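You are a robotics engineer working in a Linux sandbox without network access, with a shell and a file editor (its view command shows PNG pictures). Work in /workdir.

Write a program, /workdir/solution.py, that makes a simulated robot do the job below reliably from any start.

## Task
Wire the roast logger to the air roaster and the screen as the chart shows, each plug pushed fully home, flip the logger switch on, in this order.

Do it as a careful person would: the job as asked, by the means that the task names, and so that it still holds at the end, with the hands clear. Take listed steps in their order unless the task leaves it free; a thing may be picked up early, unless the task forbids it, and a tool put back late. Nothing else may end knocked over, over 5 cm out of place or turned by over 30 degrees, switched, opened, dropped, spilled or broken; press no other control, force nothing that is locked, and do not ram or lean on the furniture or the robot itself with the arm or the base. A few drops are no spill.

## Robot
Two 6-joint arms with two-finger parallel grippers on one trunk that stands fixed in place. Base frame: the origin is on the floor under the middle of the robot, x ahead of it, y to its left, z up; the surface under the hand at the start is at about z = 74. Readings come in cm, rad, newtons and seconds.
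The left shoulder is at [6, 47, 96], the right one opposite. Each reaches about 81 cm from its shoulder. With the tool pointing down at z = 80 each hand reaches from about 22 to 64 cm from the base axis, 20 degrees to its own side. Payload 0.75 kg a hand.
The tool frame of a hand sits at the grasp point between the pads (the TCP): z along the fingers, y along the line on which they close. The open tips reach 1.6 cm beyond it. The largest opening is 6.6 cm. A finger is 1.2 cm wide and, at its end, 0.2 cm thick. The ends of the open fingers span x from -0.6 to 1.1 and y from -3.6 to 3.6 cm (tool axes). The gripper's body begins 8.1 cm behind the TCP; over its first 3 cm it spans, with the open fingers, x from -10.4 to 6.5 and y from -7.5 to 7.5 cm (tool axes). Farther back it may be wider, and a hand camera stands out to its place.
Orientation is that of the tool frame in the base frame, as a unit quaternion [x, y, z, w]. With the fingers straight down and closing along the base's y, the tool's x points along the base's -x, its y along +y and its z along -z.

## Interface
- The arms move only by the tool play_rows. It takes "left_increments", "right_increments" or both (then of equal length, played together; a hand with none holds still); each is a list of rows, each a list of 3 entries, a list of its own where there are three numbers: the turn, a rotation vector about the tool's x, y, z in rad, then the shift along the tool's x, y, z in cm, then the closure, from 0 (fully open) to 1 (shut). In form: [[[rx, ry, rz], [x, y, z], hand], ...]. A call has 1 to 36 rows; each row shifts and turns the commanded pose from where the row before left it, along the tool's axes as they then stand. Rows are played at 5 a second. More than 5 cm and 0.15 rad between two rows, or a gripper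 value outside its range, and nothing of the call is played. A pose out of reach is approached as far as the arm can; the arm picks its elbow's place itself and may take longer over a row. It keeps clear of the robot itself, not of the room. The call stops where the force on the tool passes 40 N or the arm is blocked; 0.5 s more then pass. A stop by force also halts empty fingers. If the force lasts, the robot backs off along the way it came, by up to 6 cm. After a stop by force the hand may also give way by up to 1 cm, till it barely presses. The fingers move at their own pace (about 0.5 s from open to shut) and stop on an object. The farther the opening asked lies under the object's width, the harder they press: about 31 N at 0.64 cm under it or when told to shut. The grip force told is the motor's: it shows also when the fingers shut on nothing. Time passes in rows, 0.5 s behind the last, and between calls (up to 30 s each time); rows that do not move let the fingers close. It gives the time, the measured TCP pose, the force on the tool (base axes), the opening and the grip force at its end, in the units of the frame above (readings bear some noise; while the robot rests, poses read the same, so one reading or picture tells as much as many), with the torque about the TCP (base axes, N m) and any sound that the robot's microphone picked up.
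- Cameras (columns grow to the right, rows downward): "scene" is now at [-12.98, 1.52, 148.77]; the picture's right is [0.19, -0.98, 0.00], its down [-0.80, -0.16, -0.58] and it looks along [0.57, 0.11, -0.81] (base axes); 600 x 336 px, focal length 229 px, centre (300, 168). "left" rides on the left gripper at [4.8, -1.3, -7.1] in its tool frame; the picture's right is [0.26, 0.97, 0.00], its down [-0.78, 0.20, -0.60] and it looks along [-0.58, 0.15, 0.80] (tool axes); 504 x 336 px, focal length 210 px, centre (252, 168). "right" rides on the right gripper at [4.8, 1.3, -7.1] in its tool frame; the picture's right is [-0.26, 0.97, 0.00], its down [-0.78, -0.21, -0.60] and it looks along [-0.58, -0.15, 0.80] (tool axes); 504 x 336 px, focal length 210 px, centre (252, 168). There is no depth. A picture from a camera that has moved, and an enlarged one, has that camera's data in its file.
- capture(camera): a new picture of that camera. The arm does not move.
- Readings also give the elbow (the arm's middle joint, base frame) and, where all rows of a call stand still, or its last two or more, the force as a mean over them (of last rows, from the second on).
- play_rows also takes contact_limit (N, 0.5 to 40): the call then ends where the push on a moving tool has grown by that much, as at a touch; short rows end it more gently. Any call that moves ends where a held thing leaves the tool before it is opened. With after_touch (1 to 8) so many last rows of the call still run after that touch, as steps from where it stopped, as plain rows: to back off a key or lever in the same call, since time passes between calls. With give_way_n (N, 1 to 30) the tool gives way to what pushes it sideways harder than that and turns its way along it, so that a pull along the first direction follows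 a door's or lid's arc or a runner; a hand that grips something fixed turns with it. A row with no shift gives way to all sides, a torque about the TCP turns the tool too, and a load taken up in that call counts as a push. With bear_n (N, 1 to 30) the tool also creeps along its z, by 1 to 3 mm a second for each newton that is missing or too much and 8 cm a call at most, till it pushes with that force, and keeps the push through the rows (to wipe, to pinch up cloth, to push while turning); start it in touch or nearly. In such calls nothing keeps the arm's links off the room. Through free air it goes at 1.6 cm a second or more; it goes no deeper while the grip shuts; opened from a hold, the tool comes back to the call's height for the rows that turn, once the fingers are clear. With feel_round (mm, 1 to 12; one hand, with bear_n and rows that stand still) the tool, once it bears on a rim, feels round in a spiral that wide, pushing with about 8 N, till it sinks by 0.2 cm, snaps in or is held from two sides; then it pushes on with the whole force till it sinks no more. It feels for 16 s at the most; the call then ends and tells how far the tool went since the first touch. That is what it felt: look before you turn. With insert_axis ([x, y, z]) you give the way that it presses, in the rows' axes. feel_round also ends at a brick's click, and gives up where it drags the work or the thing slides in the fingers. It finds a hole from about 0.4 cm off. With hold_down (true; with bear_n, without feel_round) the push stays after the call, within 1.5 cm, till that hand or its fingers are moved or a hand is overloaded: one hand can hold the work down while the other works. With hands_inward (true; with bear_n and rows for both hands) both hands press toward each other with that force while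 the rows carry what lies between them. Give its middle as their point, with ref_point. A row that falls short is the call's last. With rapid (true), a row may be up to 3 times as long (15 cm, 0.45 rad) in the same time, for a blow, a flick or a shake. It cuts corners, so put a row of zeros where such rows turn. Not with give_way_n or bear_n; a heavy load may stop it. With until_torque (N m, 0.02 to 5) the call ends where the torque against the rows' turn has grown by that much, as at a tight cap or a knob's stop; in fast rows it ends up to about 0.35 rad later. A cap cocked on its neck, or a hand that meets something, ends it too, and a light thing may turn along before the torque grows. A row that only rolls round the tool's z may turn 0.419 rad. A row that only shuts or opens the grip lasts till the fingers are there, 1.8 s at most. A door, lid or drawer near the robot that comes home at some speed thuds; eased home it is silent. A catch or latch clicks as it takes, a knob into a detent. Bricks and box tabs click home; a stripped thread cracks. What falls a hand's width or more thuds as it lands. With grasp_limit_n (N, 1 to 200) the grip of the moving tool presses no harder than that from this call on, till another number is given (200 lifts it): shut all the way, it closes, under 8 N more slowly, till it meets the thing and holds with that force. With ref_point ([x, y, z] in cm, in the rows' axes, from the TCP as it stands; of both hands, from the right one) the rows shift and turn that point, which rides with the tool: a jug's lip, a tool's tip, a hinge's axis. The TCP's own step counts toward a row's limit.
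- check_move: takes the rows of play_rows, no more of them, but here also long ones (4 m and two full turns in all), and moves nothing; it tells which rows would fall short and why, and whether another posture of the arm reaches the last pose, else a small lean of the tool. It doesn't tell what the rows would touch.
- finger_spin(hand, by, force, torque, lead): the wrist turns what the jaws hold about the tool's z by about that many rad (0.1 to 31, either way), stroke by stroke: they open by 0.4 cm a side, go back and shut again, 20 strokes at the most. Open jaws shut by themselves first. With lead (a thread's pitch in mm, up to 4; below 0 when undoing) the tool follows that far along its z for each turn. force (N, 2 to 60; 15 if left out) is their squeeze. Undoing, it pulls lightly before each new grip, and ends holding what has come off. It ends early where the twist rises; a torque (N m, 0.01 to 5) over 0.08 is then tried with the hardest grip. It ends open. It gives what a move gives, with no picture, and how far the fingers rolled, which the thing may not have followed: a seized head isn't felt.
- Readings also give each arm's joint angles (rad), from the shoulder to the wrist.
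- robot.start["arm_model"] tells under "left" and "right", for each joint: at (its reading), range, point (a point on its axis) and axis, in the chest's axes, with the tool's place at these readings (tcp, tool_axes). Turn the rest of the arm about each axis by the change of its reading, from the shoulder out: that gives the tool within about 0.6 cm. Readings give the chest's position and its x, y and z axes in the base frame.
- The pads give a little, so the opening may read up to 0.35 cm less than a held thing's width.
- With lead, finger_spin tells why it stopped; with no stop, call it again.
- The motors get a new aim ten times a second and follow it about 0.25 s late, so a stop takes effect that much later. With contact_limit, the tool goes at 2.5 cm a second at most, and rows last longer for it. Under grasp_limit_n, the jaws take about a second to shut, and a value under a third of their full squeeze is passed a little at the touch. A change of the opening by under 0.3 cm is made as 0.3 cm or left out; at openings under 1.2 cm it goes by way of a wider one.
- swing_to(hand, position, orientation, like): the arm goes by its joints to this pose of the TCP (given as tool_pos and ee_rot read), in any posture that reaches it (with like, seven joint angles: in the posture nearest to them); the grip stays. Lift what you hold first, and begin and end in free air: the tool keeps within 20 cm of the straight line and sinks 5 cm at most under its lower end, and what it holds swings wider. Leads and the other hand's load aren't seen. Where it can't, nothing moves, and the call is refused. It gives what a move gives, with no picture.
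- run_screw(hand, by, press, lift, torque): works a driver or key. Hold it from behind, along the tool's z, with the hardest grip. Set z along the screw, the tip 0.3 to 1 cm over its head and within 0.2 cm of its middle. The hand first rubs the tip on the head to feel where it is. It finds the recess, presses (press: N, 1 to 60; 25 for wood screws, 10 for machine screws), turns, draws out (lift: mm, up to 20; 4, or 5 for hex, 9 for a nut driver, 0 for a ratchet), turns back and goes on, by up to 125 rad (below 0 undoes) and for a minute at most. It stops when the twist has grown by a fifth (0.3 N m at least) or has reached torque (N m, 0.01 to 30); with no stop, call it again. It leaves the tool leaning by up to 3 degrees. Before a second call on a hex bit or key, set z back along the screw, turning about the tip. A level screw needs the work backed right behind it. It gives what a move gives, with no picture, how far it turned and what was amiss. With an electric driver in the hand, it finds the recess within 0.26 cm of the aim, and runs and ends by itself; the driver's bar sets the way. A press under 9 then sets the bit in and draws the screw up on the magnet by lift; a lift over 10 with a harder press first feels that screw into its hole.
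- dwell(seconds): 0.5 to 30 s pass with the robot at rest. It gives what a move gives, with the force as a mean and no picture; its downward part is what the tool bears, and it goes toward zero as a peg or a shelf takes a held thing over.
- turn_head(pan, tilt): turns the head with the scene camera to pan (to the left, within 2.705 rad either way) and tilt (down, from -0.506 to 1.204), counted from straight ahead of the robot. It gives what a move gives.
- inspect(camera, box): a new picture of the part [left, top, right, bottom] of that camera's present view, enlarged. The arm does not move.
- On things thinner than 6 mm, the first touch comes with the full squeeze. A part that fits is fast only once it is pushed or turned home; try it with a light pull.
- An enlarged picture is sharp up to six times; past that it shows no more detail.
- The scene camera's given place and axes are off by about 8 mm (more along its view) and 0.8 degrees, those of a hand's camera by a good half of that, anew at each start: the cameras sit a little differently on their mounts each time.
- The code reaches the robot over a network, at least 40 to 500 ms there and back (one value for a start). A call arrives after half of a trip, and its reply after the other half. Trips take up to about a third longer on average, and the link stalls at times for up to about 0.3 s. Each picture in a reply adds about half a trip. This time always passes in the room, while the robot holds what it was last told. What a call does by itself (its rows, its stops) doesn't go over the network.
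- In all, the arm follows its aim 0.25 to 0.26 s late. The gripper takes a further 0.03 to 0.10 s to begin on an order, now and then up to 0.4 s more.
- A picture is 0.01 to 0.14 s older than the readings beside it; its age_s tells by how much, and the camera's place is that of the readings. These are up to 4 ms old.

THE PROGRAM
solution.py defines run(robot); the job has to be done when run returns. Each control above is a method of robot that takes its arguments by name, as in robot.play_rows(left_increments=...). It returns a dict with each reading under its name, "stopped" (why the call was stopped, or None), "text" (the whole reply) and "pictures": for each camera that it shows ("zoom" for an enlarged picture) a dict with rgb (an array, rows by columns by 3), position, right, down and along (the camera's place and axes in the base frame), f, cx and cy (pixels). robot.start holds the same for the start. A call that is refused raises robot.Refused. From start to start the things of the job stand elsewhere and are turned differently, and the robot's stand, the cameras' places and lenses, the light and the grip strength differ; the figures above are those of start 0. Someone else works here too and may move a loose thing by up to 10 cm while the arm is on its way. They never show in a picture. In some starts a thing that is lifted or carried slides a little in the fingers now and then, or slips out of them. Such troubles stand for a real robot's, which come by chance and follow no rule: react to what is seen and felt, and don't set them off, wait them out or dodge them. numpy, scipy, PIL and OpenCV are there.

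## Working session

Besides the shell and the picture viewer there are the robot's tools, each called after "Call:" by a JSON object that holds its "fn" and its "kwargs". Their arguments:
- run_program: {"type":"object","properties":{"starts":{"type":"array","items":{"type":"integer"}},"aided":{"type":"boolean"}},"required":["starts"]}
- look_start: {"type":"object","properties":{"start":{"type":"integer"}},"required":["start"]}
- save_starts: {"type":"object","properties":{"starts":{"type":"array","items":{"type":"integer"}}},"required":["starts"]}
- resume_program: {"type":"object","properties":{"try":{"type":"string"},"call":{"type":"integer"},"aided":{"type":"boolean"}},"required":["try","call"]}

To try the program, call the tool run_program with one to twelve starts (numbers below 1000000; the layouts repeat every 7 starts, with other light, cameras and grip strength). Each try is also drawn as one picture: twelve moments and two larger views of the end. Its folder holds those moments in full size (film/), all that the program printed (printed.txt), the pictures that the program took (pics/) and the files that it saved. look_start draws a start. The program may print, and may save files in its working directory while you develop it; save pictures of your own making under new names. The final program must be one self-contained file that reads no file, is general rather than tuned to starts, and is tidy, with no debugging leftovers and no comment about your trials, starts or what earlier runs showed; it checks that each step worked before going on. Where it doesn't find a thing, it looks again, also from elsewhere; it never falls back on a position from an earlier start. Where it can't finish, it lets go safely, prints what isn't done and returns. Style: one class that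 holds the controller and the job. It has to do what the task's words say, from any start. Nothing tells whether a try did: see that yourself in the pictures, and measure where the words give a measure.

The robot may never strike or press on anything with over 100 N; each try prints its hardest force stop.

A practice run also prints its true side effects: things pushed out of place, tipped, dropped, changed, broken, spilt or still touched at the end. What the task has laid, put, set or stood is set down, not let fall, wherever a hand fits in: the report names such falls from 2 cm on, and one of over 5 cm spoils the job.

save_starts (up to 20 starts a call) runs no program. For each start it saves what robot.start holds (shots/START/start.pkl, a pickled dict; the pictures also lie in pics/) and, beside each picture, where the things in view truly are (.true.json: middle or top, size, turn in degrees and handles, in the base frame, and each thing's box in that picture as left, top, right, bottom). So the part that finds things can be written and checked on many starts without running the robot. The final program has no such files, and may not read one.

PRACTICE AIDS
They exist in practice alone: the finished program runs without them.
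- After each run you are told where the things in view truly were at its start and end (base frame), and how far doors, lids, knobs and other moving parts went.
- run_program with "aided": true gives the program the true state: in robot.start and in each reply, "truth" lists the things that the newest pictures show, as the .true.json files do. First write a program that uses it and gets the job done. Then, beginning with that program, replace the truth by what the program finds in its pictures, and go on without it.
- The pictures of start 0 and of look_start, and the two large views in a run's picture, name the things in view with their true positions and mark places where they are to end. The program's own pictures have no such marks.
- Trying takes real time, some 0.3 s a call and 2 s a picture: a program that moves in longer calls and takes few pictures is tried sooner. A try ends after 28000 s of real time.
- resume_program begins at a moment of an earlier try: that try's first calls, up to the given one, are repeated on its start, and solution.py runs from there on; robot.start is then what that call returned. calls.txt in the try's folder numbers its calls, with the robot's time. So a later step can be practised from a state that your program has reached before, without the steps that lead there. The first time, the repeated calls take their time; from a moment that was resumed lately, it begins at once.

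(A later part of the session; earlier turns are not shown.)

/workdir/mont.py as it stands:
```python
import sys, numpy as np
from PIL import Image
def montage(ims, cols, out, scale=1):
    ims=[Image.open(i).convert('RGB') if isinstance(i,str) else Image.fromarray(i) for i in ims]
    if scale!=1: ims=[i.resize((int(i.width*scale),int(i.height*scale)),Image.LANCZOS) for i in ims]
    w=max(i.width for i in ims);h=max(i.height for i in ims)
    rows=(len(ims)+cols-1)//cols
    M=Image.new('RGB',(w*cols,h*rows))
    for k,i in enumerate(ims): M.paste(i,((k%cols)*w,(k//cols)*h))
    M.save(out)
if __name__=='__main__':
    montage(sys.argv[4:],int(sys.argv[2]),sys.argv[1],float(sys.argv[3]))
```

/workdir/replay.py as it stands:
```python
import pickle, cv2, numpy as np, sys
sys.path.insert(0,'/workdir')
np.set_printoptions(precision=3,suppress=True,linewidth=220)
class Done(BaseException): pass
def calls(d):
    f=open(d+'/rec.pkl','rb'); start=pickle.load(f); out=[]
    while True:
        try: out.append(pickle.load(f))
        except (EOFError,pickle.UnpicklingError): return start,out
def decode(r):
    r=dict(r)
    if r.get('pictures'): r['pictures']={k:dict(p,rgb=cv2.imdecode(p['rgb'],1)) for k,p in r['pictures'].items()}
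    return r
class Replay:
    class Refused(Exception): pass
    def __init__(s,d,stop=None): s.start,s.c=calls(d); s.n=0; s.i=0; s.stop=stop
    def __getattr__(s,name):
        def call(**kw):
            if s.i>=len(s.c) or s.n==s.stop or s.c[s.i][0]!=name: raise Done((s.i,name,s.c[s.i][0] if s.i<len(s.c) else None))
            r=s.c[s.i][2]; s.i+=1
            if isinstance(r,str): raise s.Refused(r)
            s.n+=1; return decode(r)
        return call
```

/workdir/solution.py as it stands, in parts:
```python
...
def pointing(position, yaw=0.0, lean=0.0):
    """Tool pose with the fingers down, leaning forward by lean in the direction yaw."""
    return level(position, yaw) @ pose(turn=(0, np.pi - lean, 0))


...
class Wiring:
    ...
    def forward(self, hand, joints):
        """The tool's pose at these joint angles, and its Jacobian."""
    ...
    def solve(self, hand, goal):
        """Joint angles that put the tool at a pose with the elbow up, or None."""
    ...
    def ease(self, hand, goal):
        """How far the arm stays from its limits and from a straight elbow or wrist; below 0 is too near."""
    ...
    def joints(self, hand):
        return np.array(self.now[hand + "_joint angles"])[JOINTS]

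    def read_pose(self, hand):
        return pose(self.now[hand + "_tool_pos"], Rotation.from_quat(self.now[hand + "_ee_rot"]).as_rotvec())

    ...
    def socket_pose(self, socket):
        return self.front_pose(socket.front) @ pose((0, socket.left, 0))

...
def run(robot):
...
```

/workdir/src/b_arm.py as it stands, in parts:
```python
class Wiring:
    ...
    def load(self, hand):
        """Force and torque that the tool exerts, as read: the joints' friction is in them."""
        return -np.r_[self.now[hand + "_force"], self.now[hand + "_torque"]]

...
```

View /workdir/start0/pics/000_scene.png

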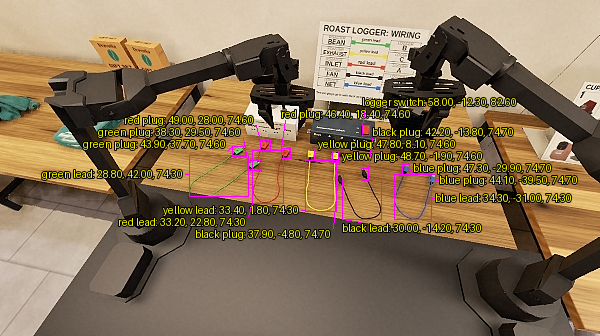

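```bash
cd /workdir && cat > t4.py <<'E'
import json
for s in range(14):
    t=json.load(open(f'shots/{s}/pics/000_scene.true.json'))
    if isinstance(t,dict): t=t.get('things',t)
    if s==0: print(json.dumps(t)[:2500])
    print(s,' | '.join('%s %.0f,%.0f,%.0f'%(x['name'][0:3],x['centre'][0],x['centre'][1],(x['yaw']+90+180)%360-180) for x in sorted(t,key=lambda x:-x['centre'][1]) if 'plug' in x['name']))
E
python3 t4.py; ls runs/013_start16/pics | head -80 | tr '\n' ' '; cat runs/013_start16/printed.txt | head -30
```

```text
[{"name": "green lead", "centre": [28.8, 42.0, 74.3], "corners": [[41.7, 39.3, 74.6], [23.7, 49.6, 74.2], [19.4, 44.9, 74.2], [36.0, 31.0, 74.6]], "top_z": 74.6, "box": [189, 155, 248, 196]}, {"name": "green plug", "centre": [43.9, 37.7, 74.6], "size": [2.5, 1.3, 5.9], "yaw": -124.0, "tilt": 90, "foot_top_z": [74.0, 75.3], "box": [232, 146, 245, 156]}, {"name": "green plug", "centre": [38.3, 29.5, 74.6], "size": [2.5, 1.3, 5.9], "yaw": -124.0, "tilt": 90, "foot_top_z": [74.0, 75.3], "box": [247, 160, 261, 170]}, {"name": "yellow lead", "centre": [33.4, 1.8, 74.3], "corners": [[46.0, -2.1, 74.6], [45.1, 7.9, 74.6], [24.8, 4.9, 74.2], [25.9, -3.0, 74.2]], "top_z": 74.6, "box": [305, 160, 336, 211]}, {"name": "yellow plug", "centre": [47.8, 8.1, 74.6], "size": [2.5, 1.3, 5.9], "yaw": -85.0, "tilt": 90, "foot_top_z": [74.0, 75.3], "box": [307, 149, 314, 160]}, {"name": "yellow plug", "centre": [48.7, -1.9, 74.6], "size": [2.5, 1.3, 5.9], "yaw": -85.0, "tilt": 90, "foot_top_z": [74.0, 75.3], "box": [332, 151, 338, 162]}, {"name": "red lead", "centre": [33.2, 22.8, 74.3], "corners": [[43.8, 19.1, 74.6], [46.3, 28.7, 74.6], [24.0, 23.8, 74.2], [25.4, 17.3, 74.2]], "top_z": 74.6, "box": [252, 150, 283, 203]}, {"name": "red plug", "centre": [49.0, 28.0,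 74.6], "size": [2.5, 1.3, 5.9], "yaw": -105.0, "tilt": 90, "foot_top_z": [74.0, 75.3], "box": [260, 140, 270, 151]}, {"name": "red plug", "centre": [46.4, 18.4, 74.6], "size": [2.5, 1.3, 5.9], "yaw": -105.0, "tilt": 90, "foot_top_z": [74.0, 75.3], "box": [281, 148, 290, 158]}, {"name": "black lead", "centre": [30.0, -14.2, 74.3], "corners": [[39.9, -14.9, 74.7], [35.5, -6.0, 74.7], [23.5, -13.5, 74.2], [27.1, -19.8, 74.2]], "top_z": 74.7, "box": [342, 179, 381, 219]}, {"name": "black plug", "centre": [37.9, -4.8, 74.7], "size": [1.4, 1.4, 5.6], "yaw": -64.0, "tilt": 90, "foot_top_z": [74.0, 75.4], "box": [337, 173, 343, 185]}, {"name": "black plug", "centre": [42.2, -13.8, 74.7], "size": [1.4, 1.4, 5.6], "yaw": -64.0, "tilt": 90, "foot_top_z": [74.0, 75.4], "box": [361, 168, 368, 180]}, {"name": "blue lead", "centre": [34.3, -31.0, 74.3], "corners": [[44.9, -29.2, 74.7], [29.8, -25.9, 74.2], [27.0, -32.2, 74.2], [41.8, -38.7, 74.7]], "top_z": 74.7, "box": [394, 174, 431, 219]}, {"name": "blue plug", "centre": [47.3, -29.9, 74.7], "size": [1.6, 1.4, 5.3], "yaw": -108.0, "tilt": 90, "foot_top_z": [74.0, 75.4], "box": [402, 164, 409, 175]}, {"name": "blue plug", "centre": [44.1, -39.5, 74.7], "size": [1.6, 1.4, 5.3], "
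0 gre 44,38,-34 | gre 38,30,-34 | red 49,28,-15 | red 46,18,-15 | yel 48,8,5 | yel 49,-2,5 | bla 38,-5,26 | bla 42,-14,26 | blu 47,-30,-18 | blu 44,-40,-18
1 gre 45,29,-3 | red 44,24,3 | gre 45,19,-3 | red 45,14,3 | yel 44,9,-6 | yel 44,-1,-6 | bla 44,-8,4 | blu 39,-13,-14 | bla 45,-18,4 | blu 36,-22,-14
2 gre 42,44,20 | gre 46,34,20 | red 48,26,4 | red 49,16,4 | yel 47,9,12 | yel 49,-1,12 | bla 46,-5,-1 | bla 46,-15,-1 | blu 46,-23,-5 | blu 45,-33,-5
3 gre 44,39,0 | gre 44,29,0 | red 49,23,3 | red 48,13,-1 | yel 46,7,-11 | yel 43,-2,-17 | bla 46,-9,-24 | bla 42,-18,-24 | blu 48,-29,-34 | blu 42,-37,-34
4 gre 49,43,-8 | gre 47,33,-8 | red 48,26,-4 | red 47,16,-4 | yel 44,8,19 | yel 47,-2,19 | bla 47,-7,-1 | blu 47,-14,-7 | bla 47,-17,-3 | blu 46,-24,-6
5 gre 47,45,-16 | gre 44,36,-16 | red 43,24,13 | red 44,14,3 | yel 46,8,-19 | yel 42,-2,-21 | bla 40,-11,33 | bla 45,-20,33 | blu 50,-31,-2 | blu 49,-41,-2
6 gre 46,41,-14 | gre 43,31,-14 | red 47,22,-23 | red 43,13,-23 | yel 44,7,-5 | yel 43,-3,-5 | bla 46,-9,11 | blu 36,-13,15 | bla 48,-18,11 | blu 39,-23,15
7 gre 44,38,-34 | gre 38,30,-34 | red 49,28,-15 | red 46,18,-15 | yel 48,8,5 | yel 49,-2,5 | bla 38,-5,26 | bla 42,-14,26 | blu 47,-30,-18 | blu 44,-40,-18
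8 gre 45,29,-3 | red 44,24,3 | gre 45,19,-3 | red 45,14,3 | yel 44,9,-6 | yel 44,-1,-6 | bla 44,-8,4 | blu 39,-13,-14 | bla 45,-18,4 | blu 36,-22,-14
9 gre 42,44,20 | gre 46,34,20 | red 48,26,4 | red 49,16,4 | yel 47,9,12 | yel 49,-1,12 | bla 46,-5,-1 | bla 46,-15,-1 | blu 46,-23,-5 | blu 45,-33,-5
10 gre 44,39,0 | gre 44,29,0 | red 49,23,3 | red 48,13,-1 | yel 46,7,-11 | yel 43,-2,-17 | bla 46,-9,-24 | bla 42,-18,-24 | blu 48,-29,-34 | blu 42,-37,-34
11 gre 49,43,-8 | gre 47,33,-8 | red 48,26,-4 | red 47,16,-4 | yel 44,8,19 | yel 47,-2,19 | bla 47,-7,-1 | blu 47,-14,-7 | bla 47,-17,-3 | blu 46,-24,-6
12 gre 47,45,-16 | gre 44,36,-16 | red 43,24,12 | red 44,14,3 | yel 46,8,-19 | yel 42,-2,-21 | bla 40,-11,33 | bla 45,-20,33 | blu 50,-31,-2 | blu 49,-41,-2
13 gre 46,41,-14 | gre 43,31,-14 | red 47,22,-23 | red 43,13,-23 | yel 44,7,-5 | yel 43,-3,-5 | bla 46,-9,11 | blu 36,-13,15 | bla 48,-19,11 | blu 39,-23,15
000_left.json 000_left.png 000_right.json 000_right.png 000_scene.json 000_scene.png 005_scene.json 005_scene.png 006_zoom.json 006_zoom.png 007_zoom.json 007_zoom.png 008_zoom.json 008_zoom.png 009_zoom.json 009_zoom.png 010_zoom.json 010_zoom.png 013_zoom.json 013_zoom.png 015_zoom.json 015_zoom.png 018_zoom.json 018_zoom.png 020_zoom.json 020_zoom.png 023_zoom.json 023_zoom.png 025_zoom.json 025_zoom.png 028_zoom.json 028_zoom.png 030_zoom.json 030_zoom.png 033_zoom.json 033_zoom.png 037_zoom.json 037_zoom.png 040_zoom.json 040_zoom.png 042_zoom.json 042_zoom.png 045_zoom.json 045_zoom.png 047_zoom.json 047_zoom.png 050_zoom.json 050_zoom.png 052_zoom.json 052_zoom.png 055_zoom.json 055_zoom.png 057_zoom.json 057_zoom.png 060_zoom.json 060_zoom.png 061_zoom.json 061_zoom.png 062_zoom.json 062_zoom.png 065_zoom.json 065_zoom.png 067_zoom.json 067_zoom.png 071_zoom.json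 071_zoom.png 073_zoom.json 073_zoom.png 076_zoom.json 076_zoom.png 079_zoom.json 079_zoom.png 080_zoom.json 080_zoom.png 082_zoom.json 082_zoom.png 083_zoom.json 083_zoom.png 086_zoom.json 086_zoom.png 
```

View /workdir/runs/013_start16/film.png

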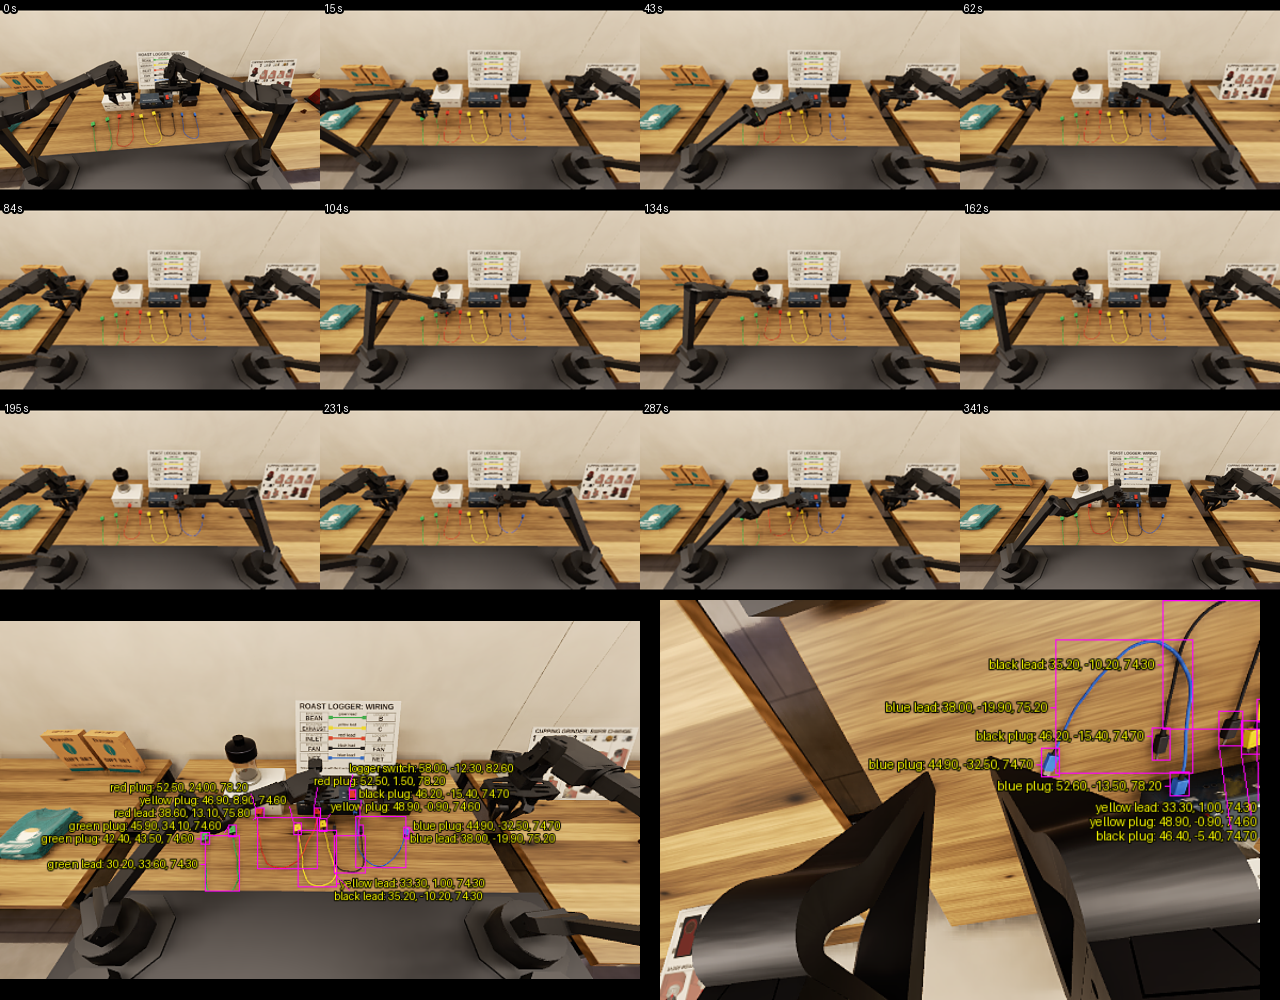

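```bash
cd /workdir && cat > t5.py <<'E'
import sys,os,importlib.util
from replay import *
spec=importlib.util.spec_from_file_location('m','runs/013_start16/solution.py'); m=importlib.util.module_from_spec(spec); spec.loader.exec_module(m)
os.chdir('/tmp')
rows=[]
class Y(m.X):
    def log(s,*a): pass
    def state(s,tag,hand):
        J=s.forward(hand,s.joints(hand))[1]/np.c_[[100,100,100,1,1,1]]
        qa=s.solve(hand,s.aim[hand]); qr=s.solve(hand,s.read_pose(hand))
        if qa is not None: rows.append((tag,hand,qa-qr,J.T@s.load(hand),s.joints(hand),qr))
m.X=Y; m.Recorder=lambda r:r
keep=[]
oi=Y.__init__
def ini(s,r): oi(s,r); keep.append(s)
Y.__init__=ini
try: m.run(Replay('/workdir/runs/013_start16'))
except Done as e: print(e)
w=keep[0]
pickle.dump((rows,w.belief,w.model),open('/workdir/v/stiff.pkl','wb'))
for r in rows: print(r[0].ljust(8),r[1][0],r[2],r[3])
A=np.array([r[2] for r in rows]);B=np.array([r[3] for r in rows])
for j in range(6): 
    k=np.polyfit(A[:,j],B[:,j],1); print(j,k,np.std(B[:,j]-np.polyval(k,A[:,j])))
for hand in m.HANDS:
  for so in sorted(w.sockets,key=lambda x:-w.socket_pose(x)[1,3]):
    print(hand,round(w.socket_pose(so)[1,3],1),[round(w.ease(hand,w.socket_pose(so)@m.pointing((-1.66,0,1.25),0,np.radians(l))),2) for l in (10,24,35,45,55)])
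E
timeout 500 python3 t5.py
```

```text
down     l [-0.006  0.007 -0.003 -0.024 -0.005  0.008] [ 0.536  0.222 -1.773 -0.171 -1.081 -0.069]
down     l [-0.008  0.011 -0.007 -0.022 -0.002  0.015] [ 0.251  0.136 -1.836 -0.112 -1.024  0.043]
down     l [-0.008  0.013 -0.012 -0.022  0.002  0.019] [ 0.395  0.485 -1.627 -0.053 -1.017  0.046]
shut     l [-0.007  0.011 -0.007 -0.022 -0.004  0.018] [-0.08   0.095 -1.718 -0.123 -0.768  0.066]
lift     l [ 0.003 -0.02   0.013 -0.011 -0.    -0.004] [-0.205 -1.096  1.546  0.03   1.189 -0.069]
step     l [-0.003  0.008 -0.003 -0.033 -0.004  0.021] [ 0.148 -0.027 -1.914 -0.22  -0.977 -0.073]
step     l [-0.005  0.01  -0.01  -0.027  0.001  0.019] [ 0.035 -0.078 -1.883 -0.203 -1.035 -0.02 ]
step     l [-0.008  0.008 -0.009 -0.017  0.001  0.004] [ 0.012 -0.019 -2.138 -0.205 -1.131 -0.041]
step     l [-0.002  0.009 -0.009 -0.023  0.     0.017] [ 0.461  0.295 -1.256  0.046 -0.881  0.078]
push     l [-0.007  0.011 -0.01  -0.031 -0.015  0.011] [-0.315  0.749 -3.563 -0.426 -2.028 -0.1  ]
push 5   l [-0.021  0.004 -0.009 -0.032 -0.013  0.014] [-1.462  1.295 -1.823 -0.398 -1.24  -0.03 ]
push 8   l [-0.022 -0.008 -0.014 -0.037 -0.017  0.017] [-1.5   -3.031 -4.842 -0.828 -1.996 -0.057]
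push 11  l [-0.034 -0.006 -0.017 -0.032 -0.006  0.016] [-2.    -2.504 -3.92  -0.715 -1.504  0.077]
push 14  l [-0.051 -0.007 -0.024 -0.045 -0.016  0.02 ] [-3.709 -3.85  -6.196 -1.164 -2.292  0.158]
push 17  l [-0.048 -0.004 -0.029 -0.045 -0.024  0.02 ] [-3.375 -3.473 -7.551 -1.316 -3.163 -0.004]
push 20  l [-0.065 -0.005 -0.031 -0.043 -0.027  0.014] [-4.465 -3.085 -8.665 -1.517 -3.515  0.082]
push 23  l [-0.071 -0.008 -0.036 -0.049 -0.021  0.018] [-5.163 -4.302 -8.091 -1.623 -3.114  0.074]
push 26  l [-0.077 -0.011 -0.041 -0.055 -0.032  0.017] [ -5.772  -5.104 -11.382  -1.894  -4.362   0.094]
push 26  l [-0.073 -0.008 -0.038 -0.057 -0.033  0.013] [-5.532 -2.329 -9.236 -1.913 -3.792 -0.023]
push 0   l [ 0.032  0.002  0.003 -0.014 -0.011  0.006] [ 3.112 -0.4   -0.928  0.355 -0.834 -0.145]
push 0   l [-0.027  0.003  0.005 -0.027  0.003  0.019] [-2.492  1.836  1.587 -0.206  0.836  0.054]
open     l [-0.029  0.004  0.003 -0.032  0.004  0.015] [ 0.398 -0.692 -0.228  0.    -0.032 -0.069]
down     r [-0.009  0.005 -0.001 -0.015 -0.006  0.003] [ 0.173  0.178 -1.778 -0.191 -0.887 -0.017]
down     r [-0.008  0.008 -0.006 -0.024 -0.     0.017] [ 0.301  0.383 -1.519 -0.091 -0.937  0.032]
down     r [-0.007  0.007 -0.008 -0.009  0.003  0.006] [ 0.267  0.628 -1.333 -0.107 -0.801  0.01 ]
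shut     r [-0.006  0.006 -0.006 -0.012  0.003  0.005] [ 0.123  0.102 -1.626 -0.048 -0.825  0.11 ]
lift     r [ 0.    -0.014  0.01  -0.01  -0.004 -0.001] [-0.028 -0.847  1.469  0.142  1.064 -0.05 ]
step     r [-0.006  0.005 -0.009 -0.011  0.     0.001] [ 0.273 -0.269 -2.191 -0.217 -1.238 -0.033]
step     r [-0.008  0.007 -0.01  -0.008  0.002 -0.007] [ 0.346 -0.543 -2.644 -0.248 -1.522 -0.029]
step     r [-0.005  0.005 -0.007 -0.012  0.     0.001] [ 0.099 -0.558 -2.484 -0.276 -1.418 -0.029]
step     r [-0.005  0.005 -0.008 -0.013 -0.002  0.008] [ 0.162 -0.521 -2.376 -0.287 -1.368 -0.033]
push     r [-0.009  0.01  -0.016 -0.017 -0.005  0.008] [-0.208  0.75  -3.528 -0.424 -2.502 -0.063]
push 5   r [-0.027 -0.002 -0.005 -0.029 -0.01   0.013] [-1.546 -1.673 -4.056 -0.786 -1.993  0.039]
push 8   r [-0.042 -0.002 -0.008 -0.03  -0.013  0.006] [-2.4   -1.035 -2.457 -0.976 -1.158 -0.049]
push 11  r [-0.054 -0.008 -0.018 -0.034 -0.016  0.008] [-3.388 -2.641 -5.111 -1.348 -2.453  0.054]
push 14  r [-0.069 -0.009 -0.019 -0.041 -0.02   0.007] [-5.757 -0.444 -3.688 -1.683 -1.985  0.012]
push 17  r [-0.058 -0.018 -0.033 -0.05  -0.032  0.008] [-4.135 -5.357 -8.833 -2.273 -3.947 -0.129]
push 20  r [-0.101 -0.011 -0.025 -0.05  -0.032  0.003] [-7.829 -1.566 -5.442 -2.41  -2.652  0.016]
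push 23  r [-0.09  -0.018 -0.04  -0.055 -0.041  0.002] [-6.159 -5.14  -9.62  -2.555 -4.585 -0.008]
push 26  r [-0.125 -0.014 -0.037 -0.059 -0.022  0.007] [-8.642 -4.902 -9.47  -2.999 -3.849  0.135]
push 26  r [-0.117 -0.011 -0.037 -0.059 -0.025  0.004] [-8.585 -3.003 -8.899 -3.011 -4.021 -0.008]
push 0   r [ 0.047 -0.     0.002  0.002  0.002  0.002] [ 3.994  0.041  0.794  0.872  0.114 -0.098]
push 0   r [-0.029 -0.001  0.001 -0.022  0.001  0.012] [-1.993  1.211  0.144 -0.328 -0.02   0.023]
open     r [-0.029 -0.     0.001 -0.03  -0.004  0.014] [-0.252 -0.605 -1.404 -0.24  -0.664 -0.051]
down     l [-0.008  0.006 -0.002 -0.014 -0.01   0.006] [ 0.497  0.226 -1.932 -0.081 -1.373  0.066]
down     l [-0.008  0.006 -0.002 -0.009 -0.005  0.003] [ 0.209  0.286 -1.825 -0.127 -1.249  0.057]
down     l [-0.007  0.002  0.004 -0.008 -0.005 -0.001] [ 0.376 -0.792 -2.464 -0.25  -1.316 -0.033]
shut     l [-0.006  0.002  0.004 -0.011 -0.002 -0.   ] [-0.158  0.24  -1.24  -0.261 -0.883 -0.092]
lift     l [ 0.005 -0.023  0.015 -0.012 -0.006  0.006] [-0.533 -0.718  2.156  0.031  1.699 -0.081]
step     l [-0.004 -0.011  0.026 -0.007 -0.02   0.005] [ 0.024 -0.334 -1.917 -0.201 -1.727 -0.015]
step     l [-0.004 -0.003  0.009 -0.006 -0.01  -0.   ] [ 0.995 -1.641 -3.524 -0.066 -2.868 -0.048]
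step     l [-0.004 -0.003  0.01  -0.009 -0.01  -0.002] [ 0.411 -1.837 -3.528 -0.321 -2.869 -0.093]
step     l [-0.003 -0.008  0.022 -0.014 -0.023  0.   ] [ 0.811 -1.978 -3.561 -0.254 -2.964 -0.089]
push     l [-0.01  -0.007  0.023 -0.014 -0.036  0.   ] [ 0.483 -0.207 -3.626 -0.191 -4.276 -0.257]
push 5   l [-0.036 -0.013  0.024 -0.024 -0.024  0.007] [-1.891 -2.948 -4.024 -0.93  -3.092  0.001]
push 8   l [-0.042 -0.016  0.027 -0.025 -0.024  0.008] [-2.753 -0.279 -0.624 -1.028 -0.557 -0.088]
push 11  l [-0.054 -0.031  0.017 -0.037 -0.044  0.012] [-4.449 -2.017 -2.654 -1.4   -1.998  0.022]
push 14  l [-0.064 -0.037  0.006 -0.043 -0.062  0.01 ] [-4.792 -5.427 -6.718 -1.916 -4.877  0.077]
push 17  l [-0.089 -0.03   0.007 -0.046 -0.044  0.005] [-6.931 -2.45  -3.344 -2.343 -2.45   0.135]
push 20  l [0. 0. 0. 0. 0. 0.] [ 0.828  0.628 -0.726  0.283 -1.28  -0.006]
push 23  l [0. 0. 0. 0. 0. 0.] [ 0.745 -0.603 -1.423  0.148 -1.387  0.065]
push 26  l [0. 0. 0. 0. 0. 0.] [ 0.016 -0.25  -1.044 -0.05  -1.104 -0.03 ]
push 26  l [0. 0. 0. 0. 0. 0.] [-0.112 -0.34  -0.869 -0.066 -0.853 -0.044]
push 0   l [0.002 0.002 0.002 0.004 0.008 0.004] [-0.755  2.433  3.08   0.193  1.95   0.04 ]
push 0   l [ 0.016 -0.013  0.003 -0.001 -0.022  0.004] [ 2.683 -6.723 -6.828  0.104 -4.152  0.048]
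open     l [ 0.01  -0.012  0.005  0.001 -0.015  0.006] [ 1.421 -2.221 -2.551  0.127 -1.697  0.071]
0 [78.84   0.572] 0.5688985164928179
1 [117.387  -0.795] 1.4286277895749049
2 [130.849  -2.346] 2.176823018123224
3 [44.423  0.434] 0.4045952909012515
4 [78.908 -0.73 ] 0.9486222112121445
5 [ 3.701 -0.035] 0.06920400707381813
left 33.8 [np.float64(0.56), np.float64(0.21), np.float64(0.03), np.float64(0.15), np.float64(0.22)]
left 28.8 [np.float64(0.56), np.float64(0.28), np.float64(0.11), np.float64(0.19), np.float64(0.37)]
left 23.8 [np.float64(0.5), np.float64(0.36), np.float64(0.2), np.float64(0.24), np.float64(0.41)]
left 18.8 [np.float64(0.42), np.float64(0.45), np.float64(0.3), np.float64(0.3), np.float64(0.43)]
left 6.3 [np.float64(0.07), np.float64(0.24), np.float64(0.29), np.float64(0.31), np.float64(0.29)]
left 1.3 [-1.0, np.float64(0.01), np.float64(0.13), np.float64(0.16), np.float64(0.16)]
left -3.7 [-1.0, -1.0, -1.0, np.float64(-0.11), np.float64(-0.05)]
left -8.7 [-1.0, -1.0, -1.0, -1.0, -1.0]
left -13.7 [-1.0, -1.0, -1.0, -1.0, -1.0]
left -30.7 [-1.0, -1.0, -1.0, -1.0, -1.0]
right 33.8 [-1.0, -1.0, -1.0, -1.0, -1.0]
right 28.8 [-1.0, -1.0, -1.0, -1.0, -1.0]
right 23.8 [-1.0, -1.0, -1.0, -1.0, -1.0]
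right 18.8 [-1.0, -1.0, -1.0, -1.0, -1.0]
right 6.3 [-1.0, -1.0, -1.0, -1.0, -1.0]
right 1.3 [-1.0, -1.0, np.float64(-0.02), np.float64(0.05), np.float64(0.06)]
right -3.7 [-1.0, np.float64(0.14), np.float64(0.21), np.float64(0.23), np.float64(0.22)]
right -8.7 [np.float64(0.18), np.float64(0.31), np.float64(0.35), np.float64(0.36), np.float64(0.33)]
right -13.7 [np.float64(0.32), np.float64(0.42), np.float64(0.39), np.float64(0.37), np.float64(0.42)]
right -30.7 [np.float64(0.56), np.float64(0.23), np.float64(0.07), np.float64(0.16), np.float64(0.31)]
```

```bash
cd /workdir && cat > t6.py <<'E'
from replay import *
st,c=calls('runs/013_start16')
for i in list(range(135,141)):
    n,kw,r=c[i]
    print(i+1,n,str(kw)[:300]); print(r['text'][:1300] if isinstance(r,dict) else r); print(list(r.keys()) if i==136 else '')
E
python3 t6.py | cut -c1-400; sed -n 165,175p runs/013_start16/calls.txt | cut -c1-200
```

```text
136 play_rows {'right_increments': [[[-0.001676775181398649, 0.003629688393492022, -0.006723842886866084], [0.37634354526564684, 0.3114666484943123, -0.08186096802451309], 1.0], [[-0.001676775181398649, 0.003629688393492022, -0.006723842886866084], [0.37453404501696075, 0.31412673374542854, -0.07997374283455604],
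time_s: 239.7
left_tool_pos: [27.41, 43.5, 103.83]
left_ee_rot: [0.018, 0.999, -0.026, -0.011]
left_force: [0.4, -0.3, 0.8]
left_mean force: [0.35, -0.18, 0.04]
left_torque: [0.02, 0.06, 0.04]
left_width: 3.38
left_gripper_force: 0.0
left_joint angles: [0.112, -0.459, 0.0, 2.087, 0.054, 1.531, 0.072]
left_elbow: [-1.91, 47.91, 125.5]
right_tool_pos: [52.3, -13.56, 79.67]
right_ee_rot: [-0.019, 0.975, -0.003, 0.22]
right_force: [6.9, -3.5, -1.0]
right_mean force: [5.95, -3.43, -0.42]
right_torque: [0.08, -0.12, -0.07]
right_width: 1.48
right_gripper_force: 32.8
right_joint angles: [0.724, 0.759, 0.0, 1.372, -0.443, 0.719, 0.979]
right_elbow: [24.69, -30.39, 113.69]
right joints allow a turn about the tool's z of: [2.094, -4.014]
chest position: [0.03, 0.0, 96.0]
chest axes: [[1.0, 0.0, -0.0002], [0.0, 1.0, 0.0], [0.0002, 0.0, 1.0]]
head pan, tilt: [0.002, 0.778]

137 play_rows {'right_increments': [[[0.003497980357517162, -0.0007394120732793684, 0.006908876078221935], [-0.23928322055481838, -0.38683093489269316, 0.1001975301989678], 1.0], [[0.003497980357517162, -0.0007394120732793684, 0.006908876078221935], [-0.24187418689881088, -0.3848156357091968, 0.10172502697360049]
time_s: 243.3
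left_tool_pos: [27.41, 43.5, 103.84]
left_ee_rot: [0.018, 0.999, -0.026, -0.011]
left_force: [1.5, -0.2, -0.6]
left_mean force: [0.44, -0.34, 0.13]
left_torque: [0.02, -0.01, 0.03]
left_width: 3.38
left_gripper_force: 0.2
left_joint angles: [0.112, -0.459, 0.0, 2.087, 0.054, 1.531, 0.072]
left_elbow: [-1.91, 47.91, 125.5]
right_tool_pos: [52.34, -13.57, 79.66]
right_ee_rot: [-0.016, 0.976, 0.0, 0.217]
right_force: [-4.1, 1.3, 2.7]
right_mean force: [-3.87, 1.66, 2.63]
right_torque: [-0.01, -0.06, 0.02]
right_width: 1.48
right_gripper_force: 33.1
right_joint angles: [0.721, 0.759, 0.0, 1.37, -0.429, 0.717, 0.97]
right_elbow: [24.81, -30.49, 113.7]
right joints allow a turn about the tool's z of: [2.094, -4.014]
chest position: [0.0, 0.0, 96.0]
chest axes: [[1.0, 0.0, 0.0001], [0.0, 1.0, 0.0], [-0.0001, 0.0, 1.0]]
head pan, tilt: [0.002, 0.778]
['stopped', 'text', 'time_s', 'left_tool_pos', 'left_ee_rot', 'left_force', 'left_mean force', 'left_torque', 'left_width', 'left_gripper_force', 'left_joint angles', 'left_elbow', 'right_tool_pos', 'right_ee_rot', 'right_force', 'right_mean force', 'right_torque', 'right_width', 'right_gripper_force', 'right_joint angles', 'right_elbow', "right joints allow a turn about the tool's z of", 'chest p
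138 play_rows {'right_increments': [[[0, 0, 0], [0, 0, 0], 0.6242424242424243], [[0, 0, 0], [0, 0, 0], 0.6242424242424243], [[0, 0, 0], [0, 0, 0], 0.6242424242424243]]}
time_s: 245.6
left_tool_pos: [27.41, 43.5, 103.84]
left_ee_rot: [0.018, 0.999, -0.026, -0.011]
left_force: [1.2, -0.8, -1.2]
left_mean force: [0.34, 0.08, 0.12]
left_torque: [0.02, 0.0, 0.04]
left_width: 3.38
left_gripper_force: 0.1
left_joint angles: [0.112, -0.459, 0.0, 2.087, 0.054, 1.531, 0.072]
left_elbow: [-1.91, 47.91, 125.5]
right_tool_pos: [52.22, -13.59, 79.64]
right_ee_rot: [-0.014, 0.977, 0.0, 0.214]
right_force: [-4.0, -2.3, 0.0]
right_mean force: [-2.1, -1.51, -0.42]
right_torque: [0.08, -0.11, -0.02]
right_width: 2.48
right_gripper_force: 0.0
right_joint angles: [0.721, 0.759, 0.0, 1.37, -0.424, 0.723, 0.972]
right_elbow: [24.71, -30.5, 113.69]
right joints allow a turn about the tool's z of: [1.92, -4.014]
chest position: [0.01, 0.0, 96.0]
chest axes: [[1.0, 0.0, 0.0], [0.0, 1.0, 0.0], [0.0, 0.0, 1.0]]
head pan, tilt: [0.002, 0.778]

139 play_rows {'right_increments': [[[-0.00010128578548489611, 6.119307962366296e-05, -0.0001261325647154459], [-0.17519158069723267, -0.014004166540282081, -0.8643052819886972], 0.6242424242424243], [[-0.00010128578548489611, 6.119307962366296e-05, -0.0001261325647154459], [-0.1751369285700531, -0.01393871800291
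time_s: 248.7
left_tool_pos: [27.41, 43.5, 103.84]
left_ee_rot: [0.018, 0.999, -0.026, -0.011]
left_force: [0.5, -0.8, -0.3]
left_mean force: [0.4, 0.24, 0.02]
left_torque: [0.02, 0.01, -0.04]
left_width: 3.38
left_gripper_force: 0.0
left_joint angles: [0.112, -0.459, 0.0, 2.087, 0.054, 1.531, 0.072]
left_elbow: [-1.91, 47.91, 125.5]
right_tool_pos: [51.93, -15.22, 84.68]
right_ee_rot: [0.0, 0.977, -0.011, 0.215]
right_force: [7.7, 6.4, -3.5]
right_mean force: [7.81, 6.24, -3.36]
right_torque: [0.0, -0.09, 0.0]
right_width: 2.48
right_gripper_force: 0.1
right_joint angles: [0.709, 0.644, 0.0, 1.4, -0.405, 0.817, 0.944]
right_elbow: [23.32, -32.2, 116.4]
right joints allow a turn about the tool's z of: [2.094, -4.014]
chest position: [0.01, 0.0, 96.0]
chest axes: [[1.0, 0.0, 0.0], [0.0, 1.0, 0.0], [0.0, 0.0, 1.0]]
head pan, tilt: [0.002, 0.778]

140 inspect {'camera': 'right', 'box': [189, 24, 357, 136]}
3.00 times; it has an f, cx and cy of its own

141 play_rows {'right_increments': [[[-0.008236415419627118, 0.07577820135411775, -0.008362550748801535], [2.286256702654232, -0.045321666548475546, -3.4169997153045815], 0.6242424242424243], [[-0.008236415419627118, 0.07577820135411775, -0.008362550748801535], [2.5385713469432707, 0.0022669369180980557, -3.23427
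time_s: 253.6
left_tool_pos: [27.41, 43.5, 103.84]
left_ee_rot: [0.018, 0.999, -0.026, -0.011]
left_force: [1.1, 0.3, 0.6]
left_mean force: [0.38, -0.29, 0.21]
left_torque: [-0.02, -0.01, 0.02]
left_width: 3.38
left_gripper_force: 0.1
left_joint angles: [0.11, -0.459, 0.0, 2.087, 0.054, 1.531, 0.072]
left_elbow: [-1.91, 47.91, 125.5]
right_tool_pos: [28.0, -43.91, 103.85]
right_ee_rot: [-0.024, 1.0, 0.016, 0.001]
right_force: [5.0, 1.5, 3.0]
right_mean force: [4.58, 1.03, 2.45]
right_torque: [-0.06, -0.1, -0.1]
right_width: 2.48
right_gripper_force: 0.1
right_joint angles: [0.112, -0.456, 0.0, 2.086, 0.03, 1.508, 0.063]
right_elbow: [-1.8, -47.9, 125.61]
right joints allow a turn about the tool's z of: [2.967, -2.967]
chest position: [0.01, 0.0, 96.0]
chest axes: [[1.0, 0.0, 0.0], [0.0, 1.0, 0.0], [0.0, 0.0, 1.0]]
head pan, tilt: [0.002, 0.778]

165 290.6 s play_rows
166 291.2 s inspect
167 292.1 s inspect
168 294.5 s play_rows
169 295.1 s inspect
170 296.1 s inspect
171 298.8 s play_rows
172 301.4 s play_rows
173 303.5 s play_rows
174 306.2 s play_rows
175 308.5 s play_rows
```

```bash
cd /workdir && cat > t6.py <<'E'
from replay import *
st,c=calls('runs/013_start16')
r=c[132][2]; print({k:v for k,v in r.items() if not k.startswith(('left_','right_')) and k not in('text','truth')})
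print([ (t['name']) for t in st['truth']])
r=c[177][2]; print([k for k in r]); print(r['stopped'])
E
python3 t6.py | cut -c1-900; python3 -c "
import json
t=json.load(open('/workdir/shots/0/pics/000_scene.true.json'))
print([x for x in t if 'switch' in x['name']])"; python3 mont.py v/a.png 2 1.3 runs/013_start16/pics/00[6-8]_zoom.png runs/013_start16/pics/140_zoom.png
```

```text
{'stopped': None, 'time_s': 230.9, "right joints allow a turn about the tool's z of": [2.094, -4.014], 'chest position': [-0.04, 0.0, 95.99], 'chest axes': [[1.0, 0.0, 0.0005], [0.0, 1.0, 0.0], [-0.0005, 0.0, 1.0]], 'head pan, tilt': [0.002, 0.778], 'heard': 'snap', 'pictures': {}}
['green lead', 'green plug', 'green plug', 'yellow lead', 'yellow plug', 'yellow plug', 'red lead', 'red plug', 'red plug', 'black lead', 'black plug', 'black plug', 'blue lead', 'blue plug', 'blue plug', 'logger switch']
['stopped', 'text', 'time_s', 'left_tool_pos', 'left_ee_rot', 'left_force', 'left_torque', 'left_width', 'left_gripper_force', 'left_joint angles', 'left_elbow', 'right_tool_pos', 'right_ee_rot', 'right_force', 'right_torque', 'right_width', 'right_gripper_force', 'right_joint angles', 'right_elbow', "left joints allow a turn about the tool's z of", 'chest position', 'chest axes', 'head pan, tilt', 'stops so far', 'stopped in row 5 (left hand)', 'truth', 'pictures']
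stopped in row 5 (left hand): the force on the tool passed its limit at 40 N (the readings are from after the stop); the commanded pose is now the measured oneTraceback (most recent call last):
  File "<string>", line 4, in <module>
    print([x for x in t if 'switch' in x['name']])
                                       ~^^^^^^^^
TypeError: string indices must be integers, not 'str'
Traceback (most recent call last):
  File "/workdir/mont.py", line 12, in <module>
    montage(sys.argv[4:],int(sys.argv[2]),sys.argv[1],float(sys.argv[3]))
    ~~~~~~~^^^^^^^^^^^^^^^^^^^^^^^^^^^^^^^^^^^^^^^^^^^^^^^^^^^^^^^^^^^^^^
  File "/workdir/mont.py", line 4, in montage
    ims=[Image.open(i).convert('RGB') if isinstance(i,str) else Image.fromarray(i) for i in ims]
         ~~~~~~~~~~^^^
FileNotFoundError: [Errno 2] No such file or directory: 'runs/013_start16/pics/140_zoom.png'
```

View /workdir/v/a.png

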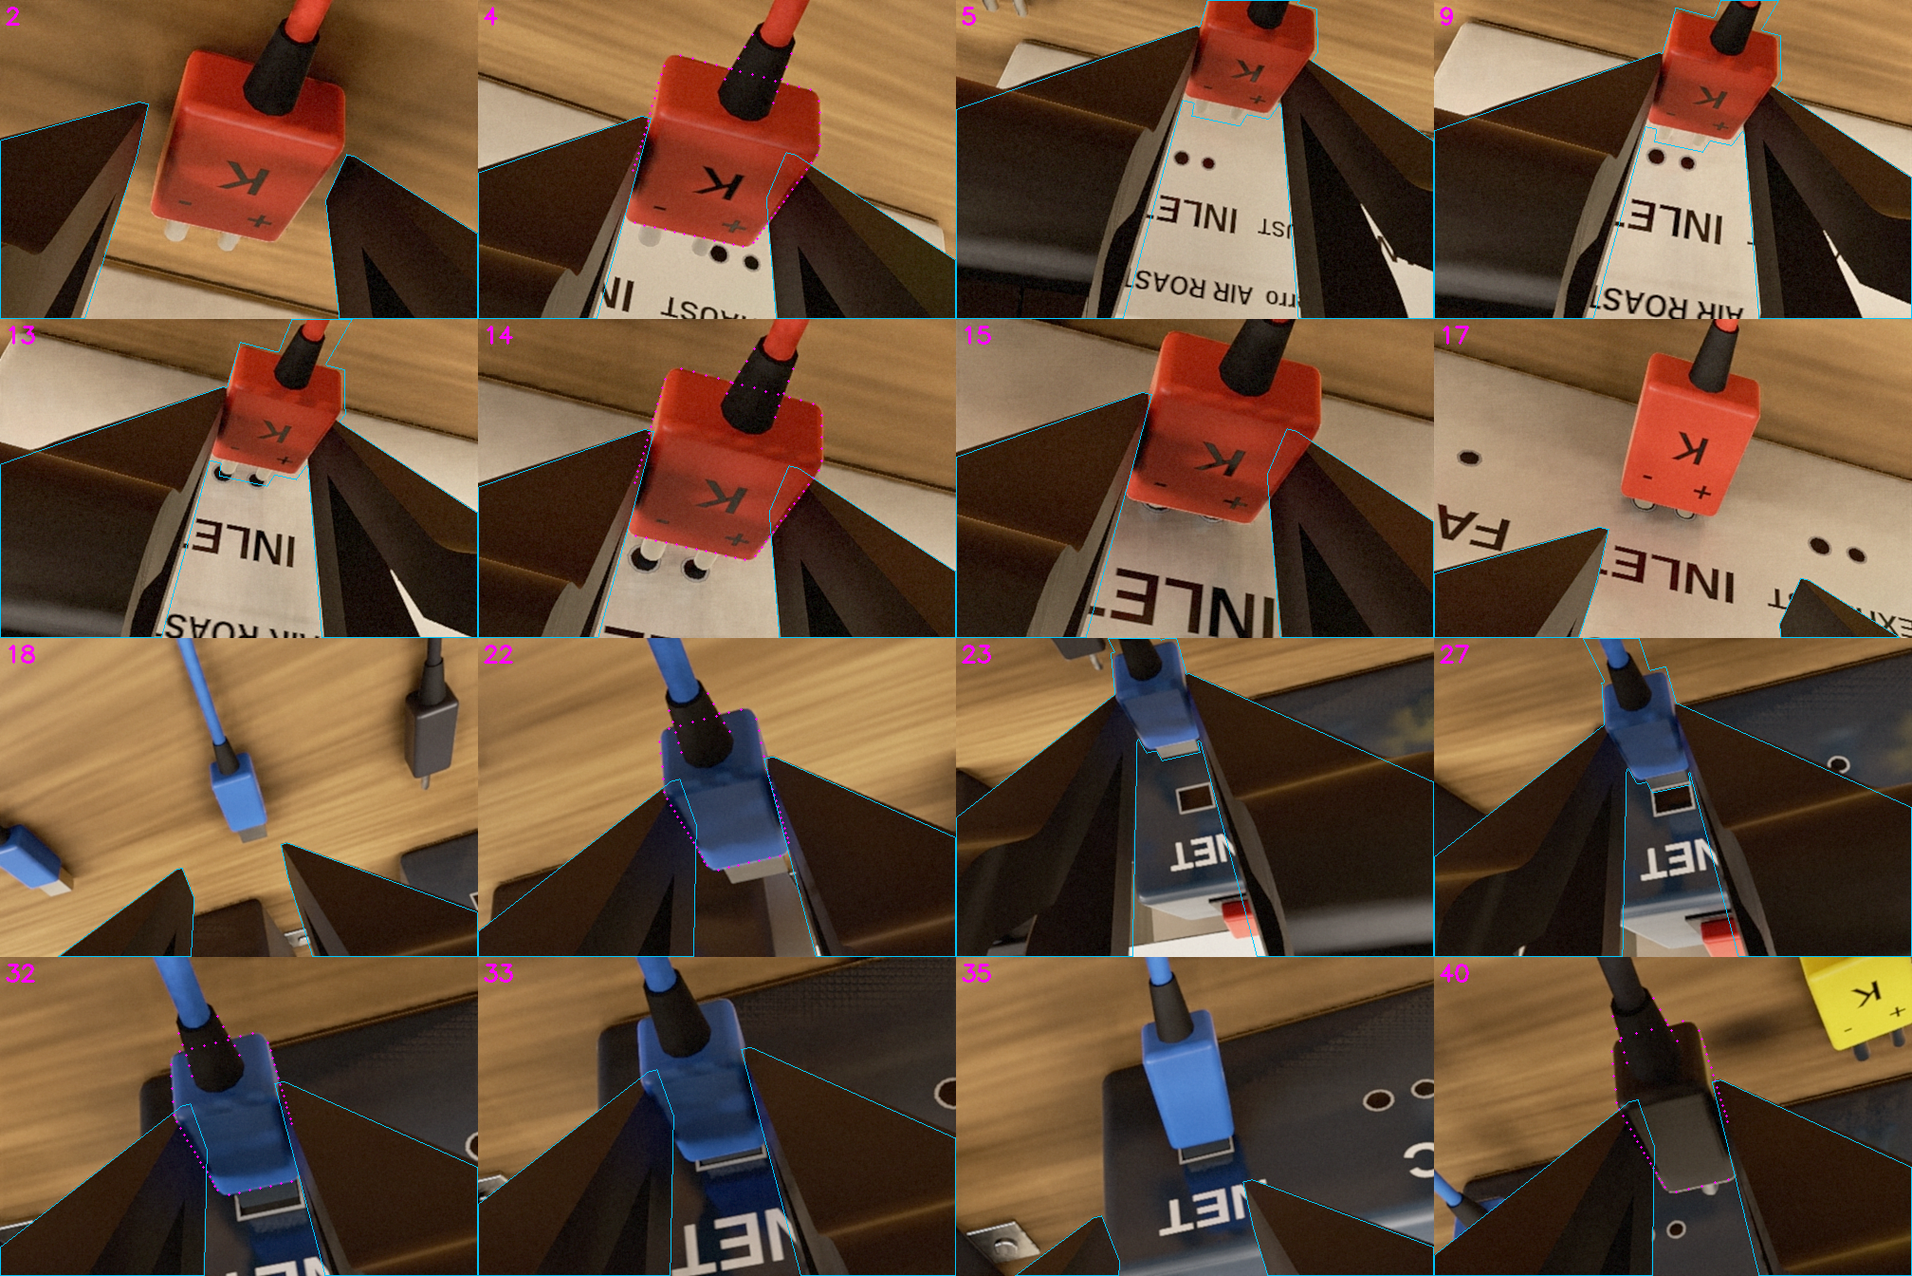

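```bash
cd /workdir && python3 -c "
import json
t=json.load(open('/workdir/shots/0/pics/000_scene.true.json'))
print([x for x in t['things'] if 'switch' in x['name']])"; python3 mont.py v/a.png 2 1.5 runs/013_start16/pics/00[6-8]_zoom.png runs/013_start16/pics/052_zoom.png
```

```text
[{'name': 'logger switch', 'centre': [58.0, -12.3, 82.6], 'handles': [[59.2, -12.3, 83.2]], 'moves': 'turns', 'axis': [0.0, -1.0, 0.0], 'pivot': [58.0, -12.3, 82.3], 'now': 8.0, 'shut_open': [8.0, -8.0], 'box': [362, 125, 369, 135]}]
```

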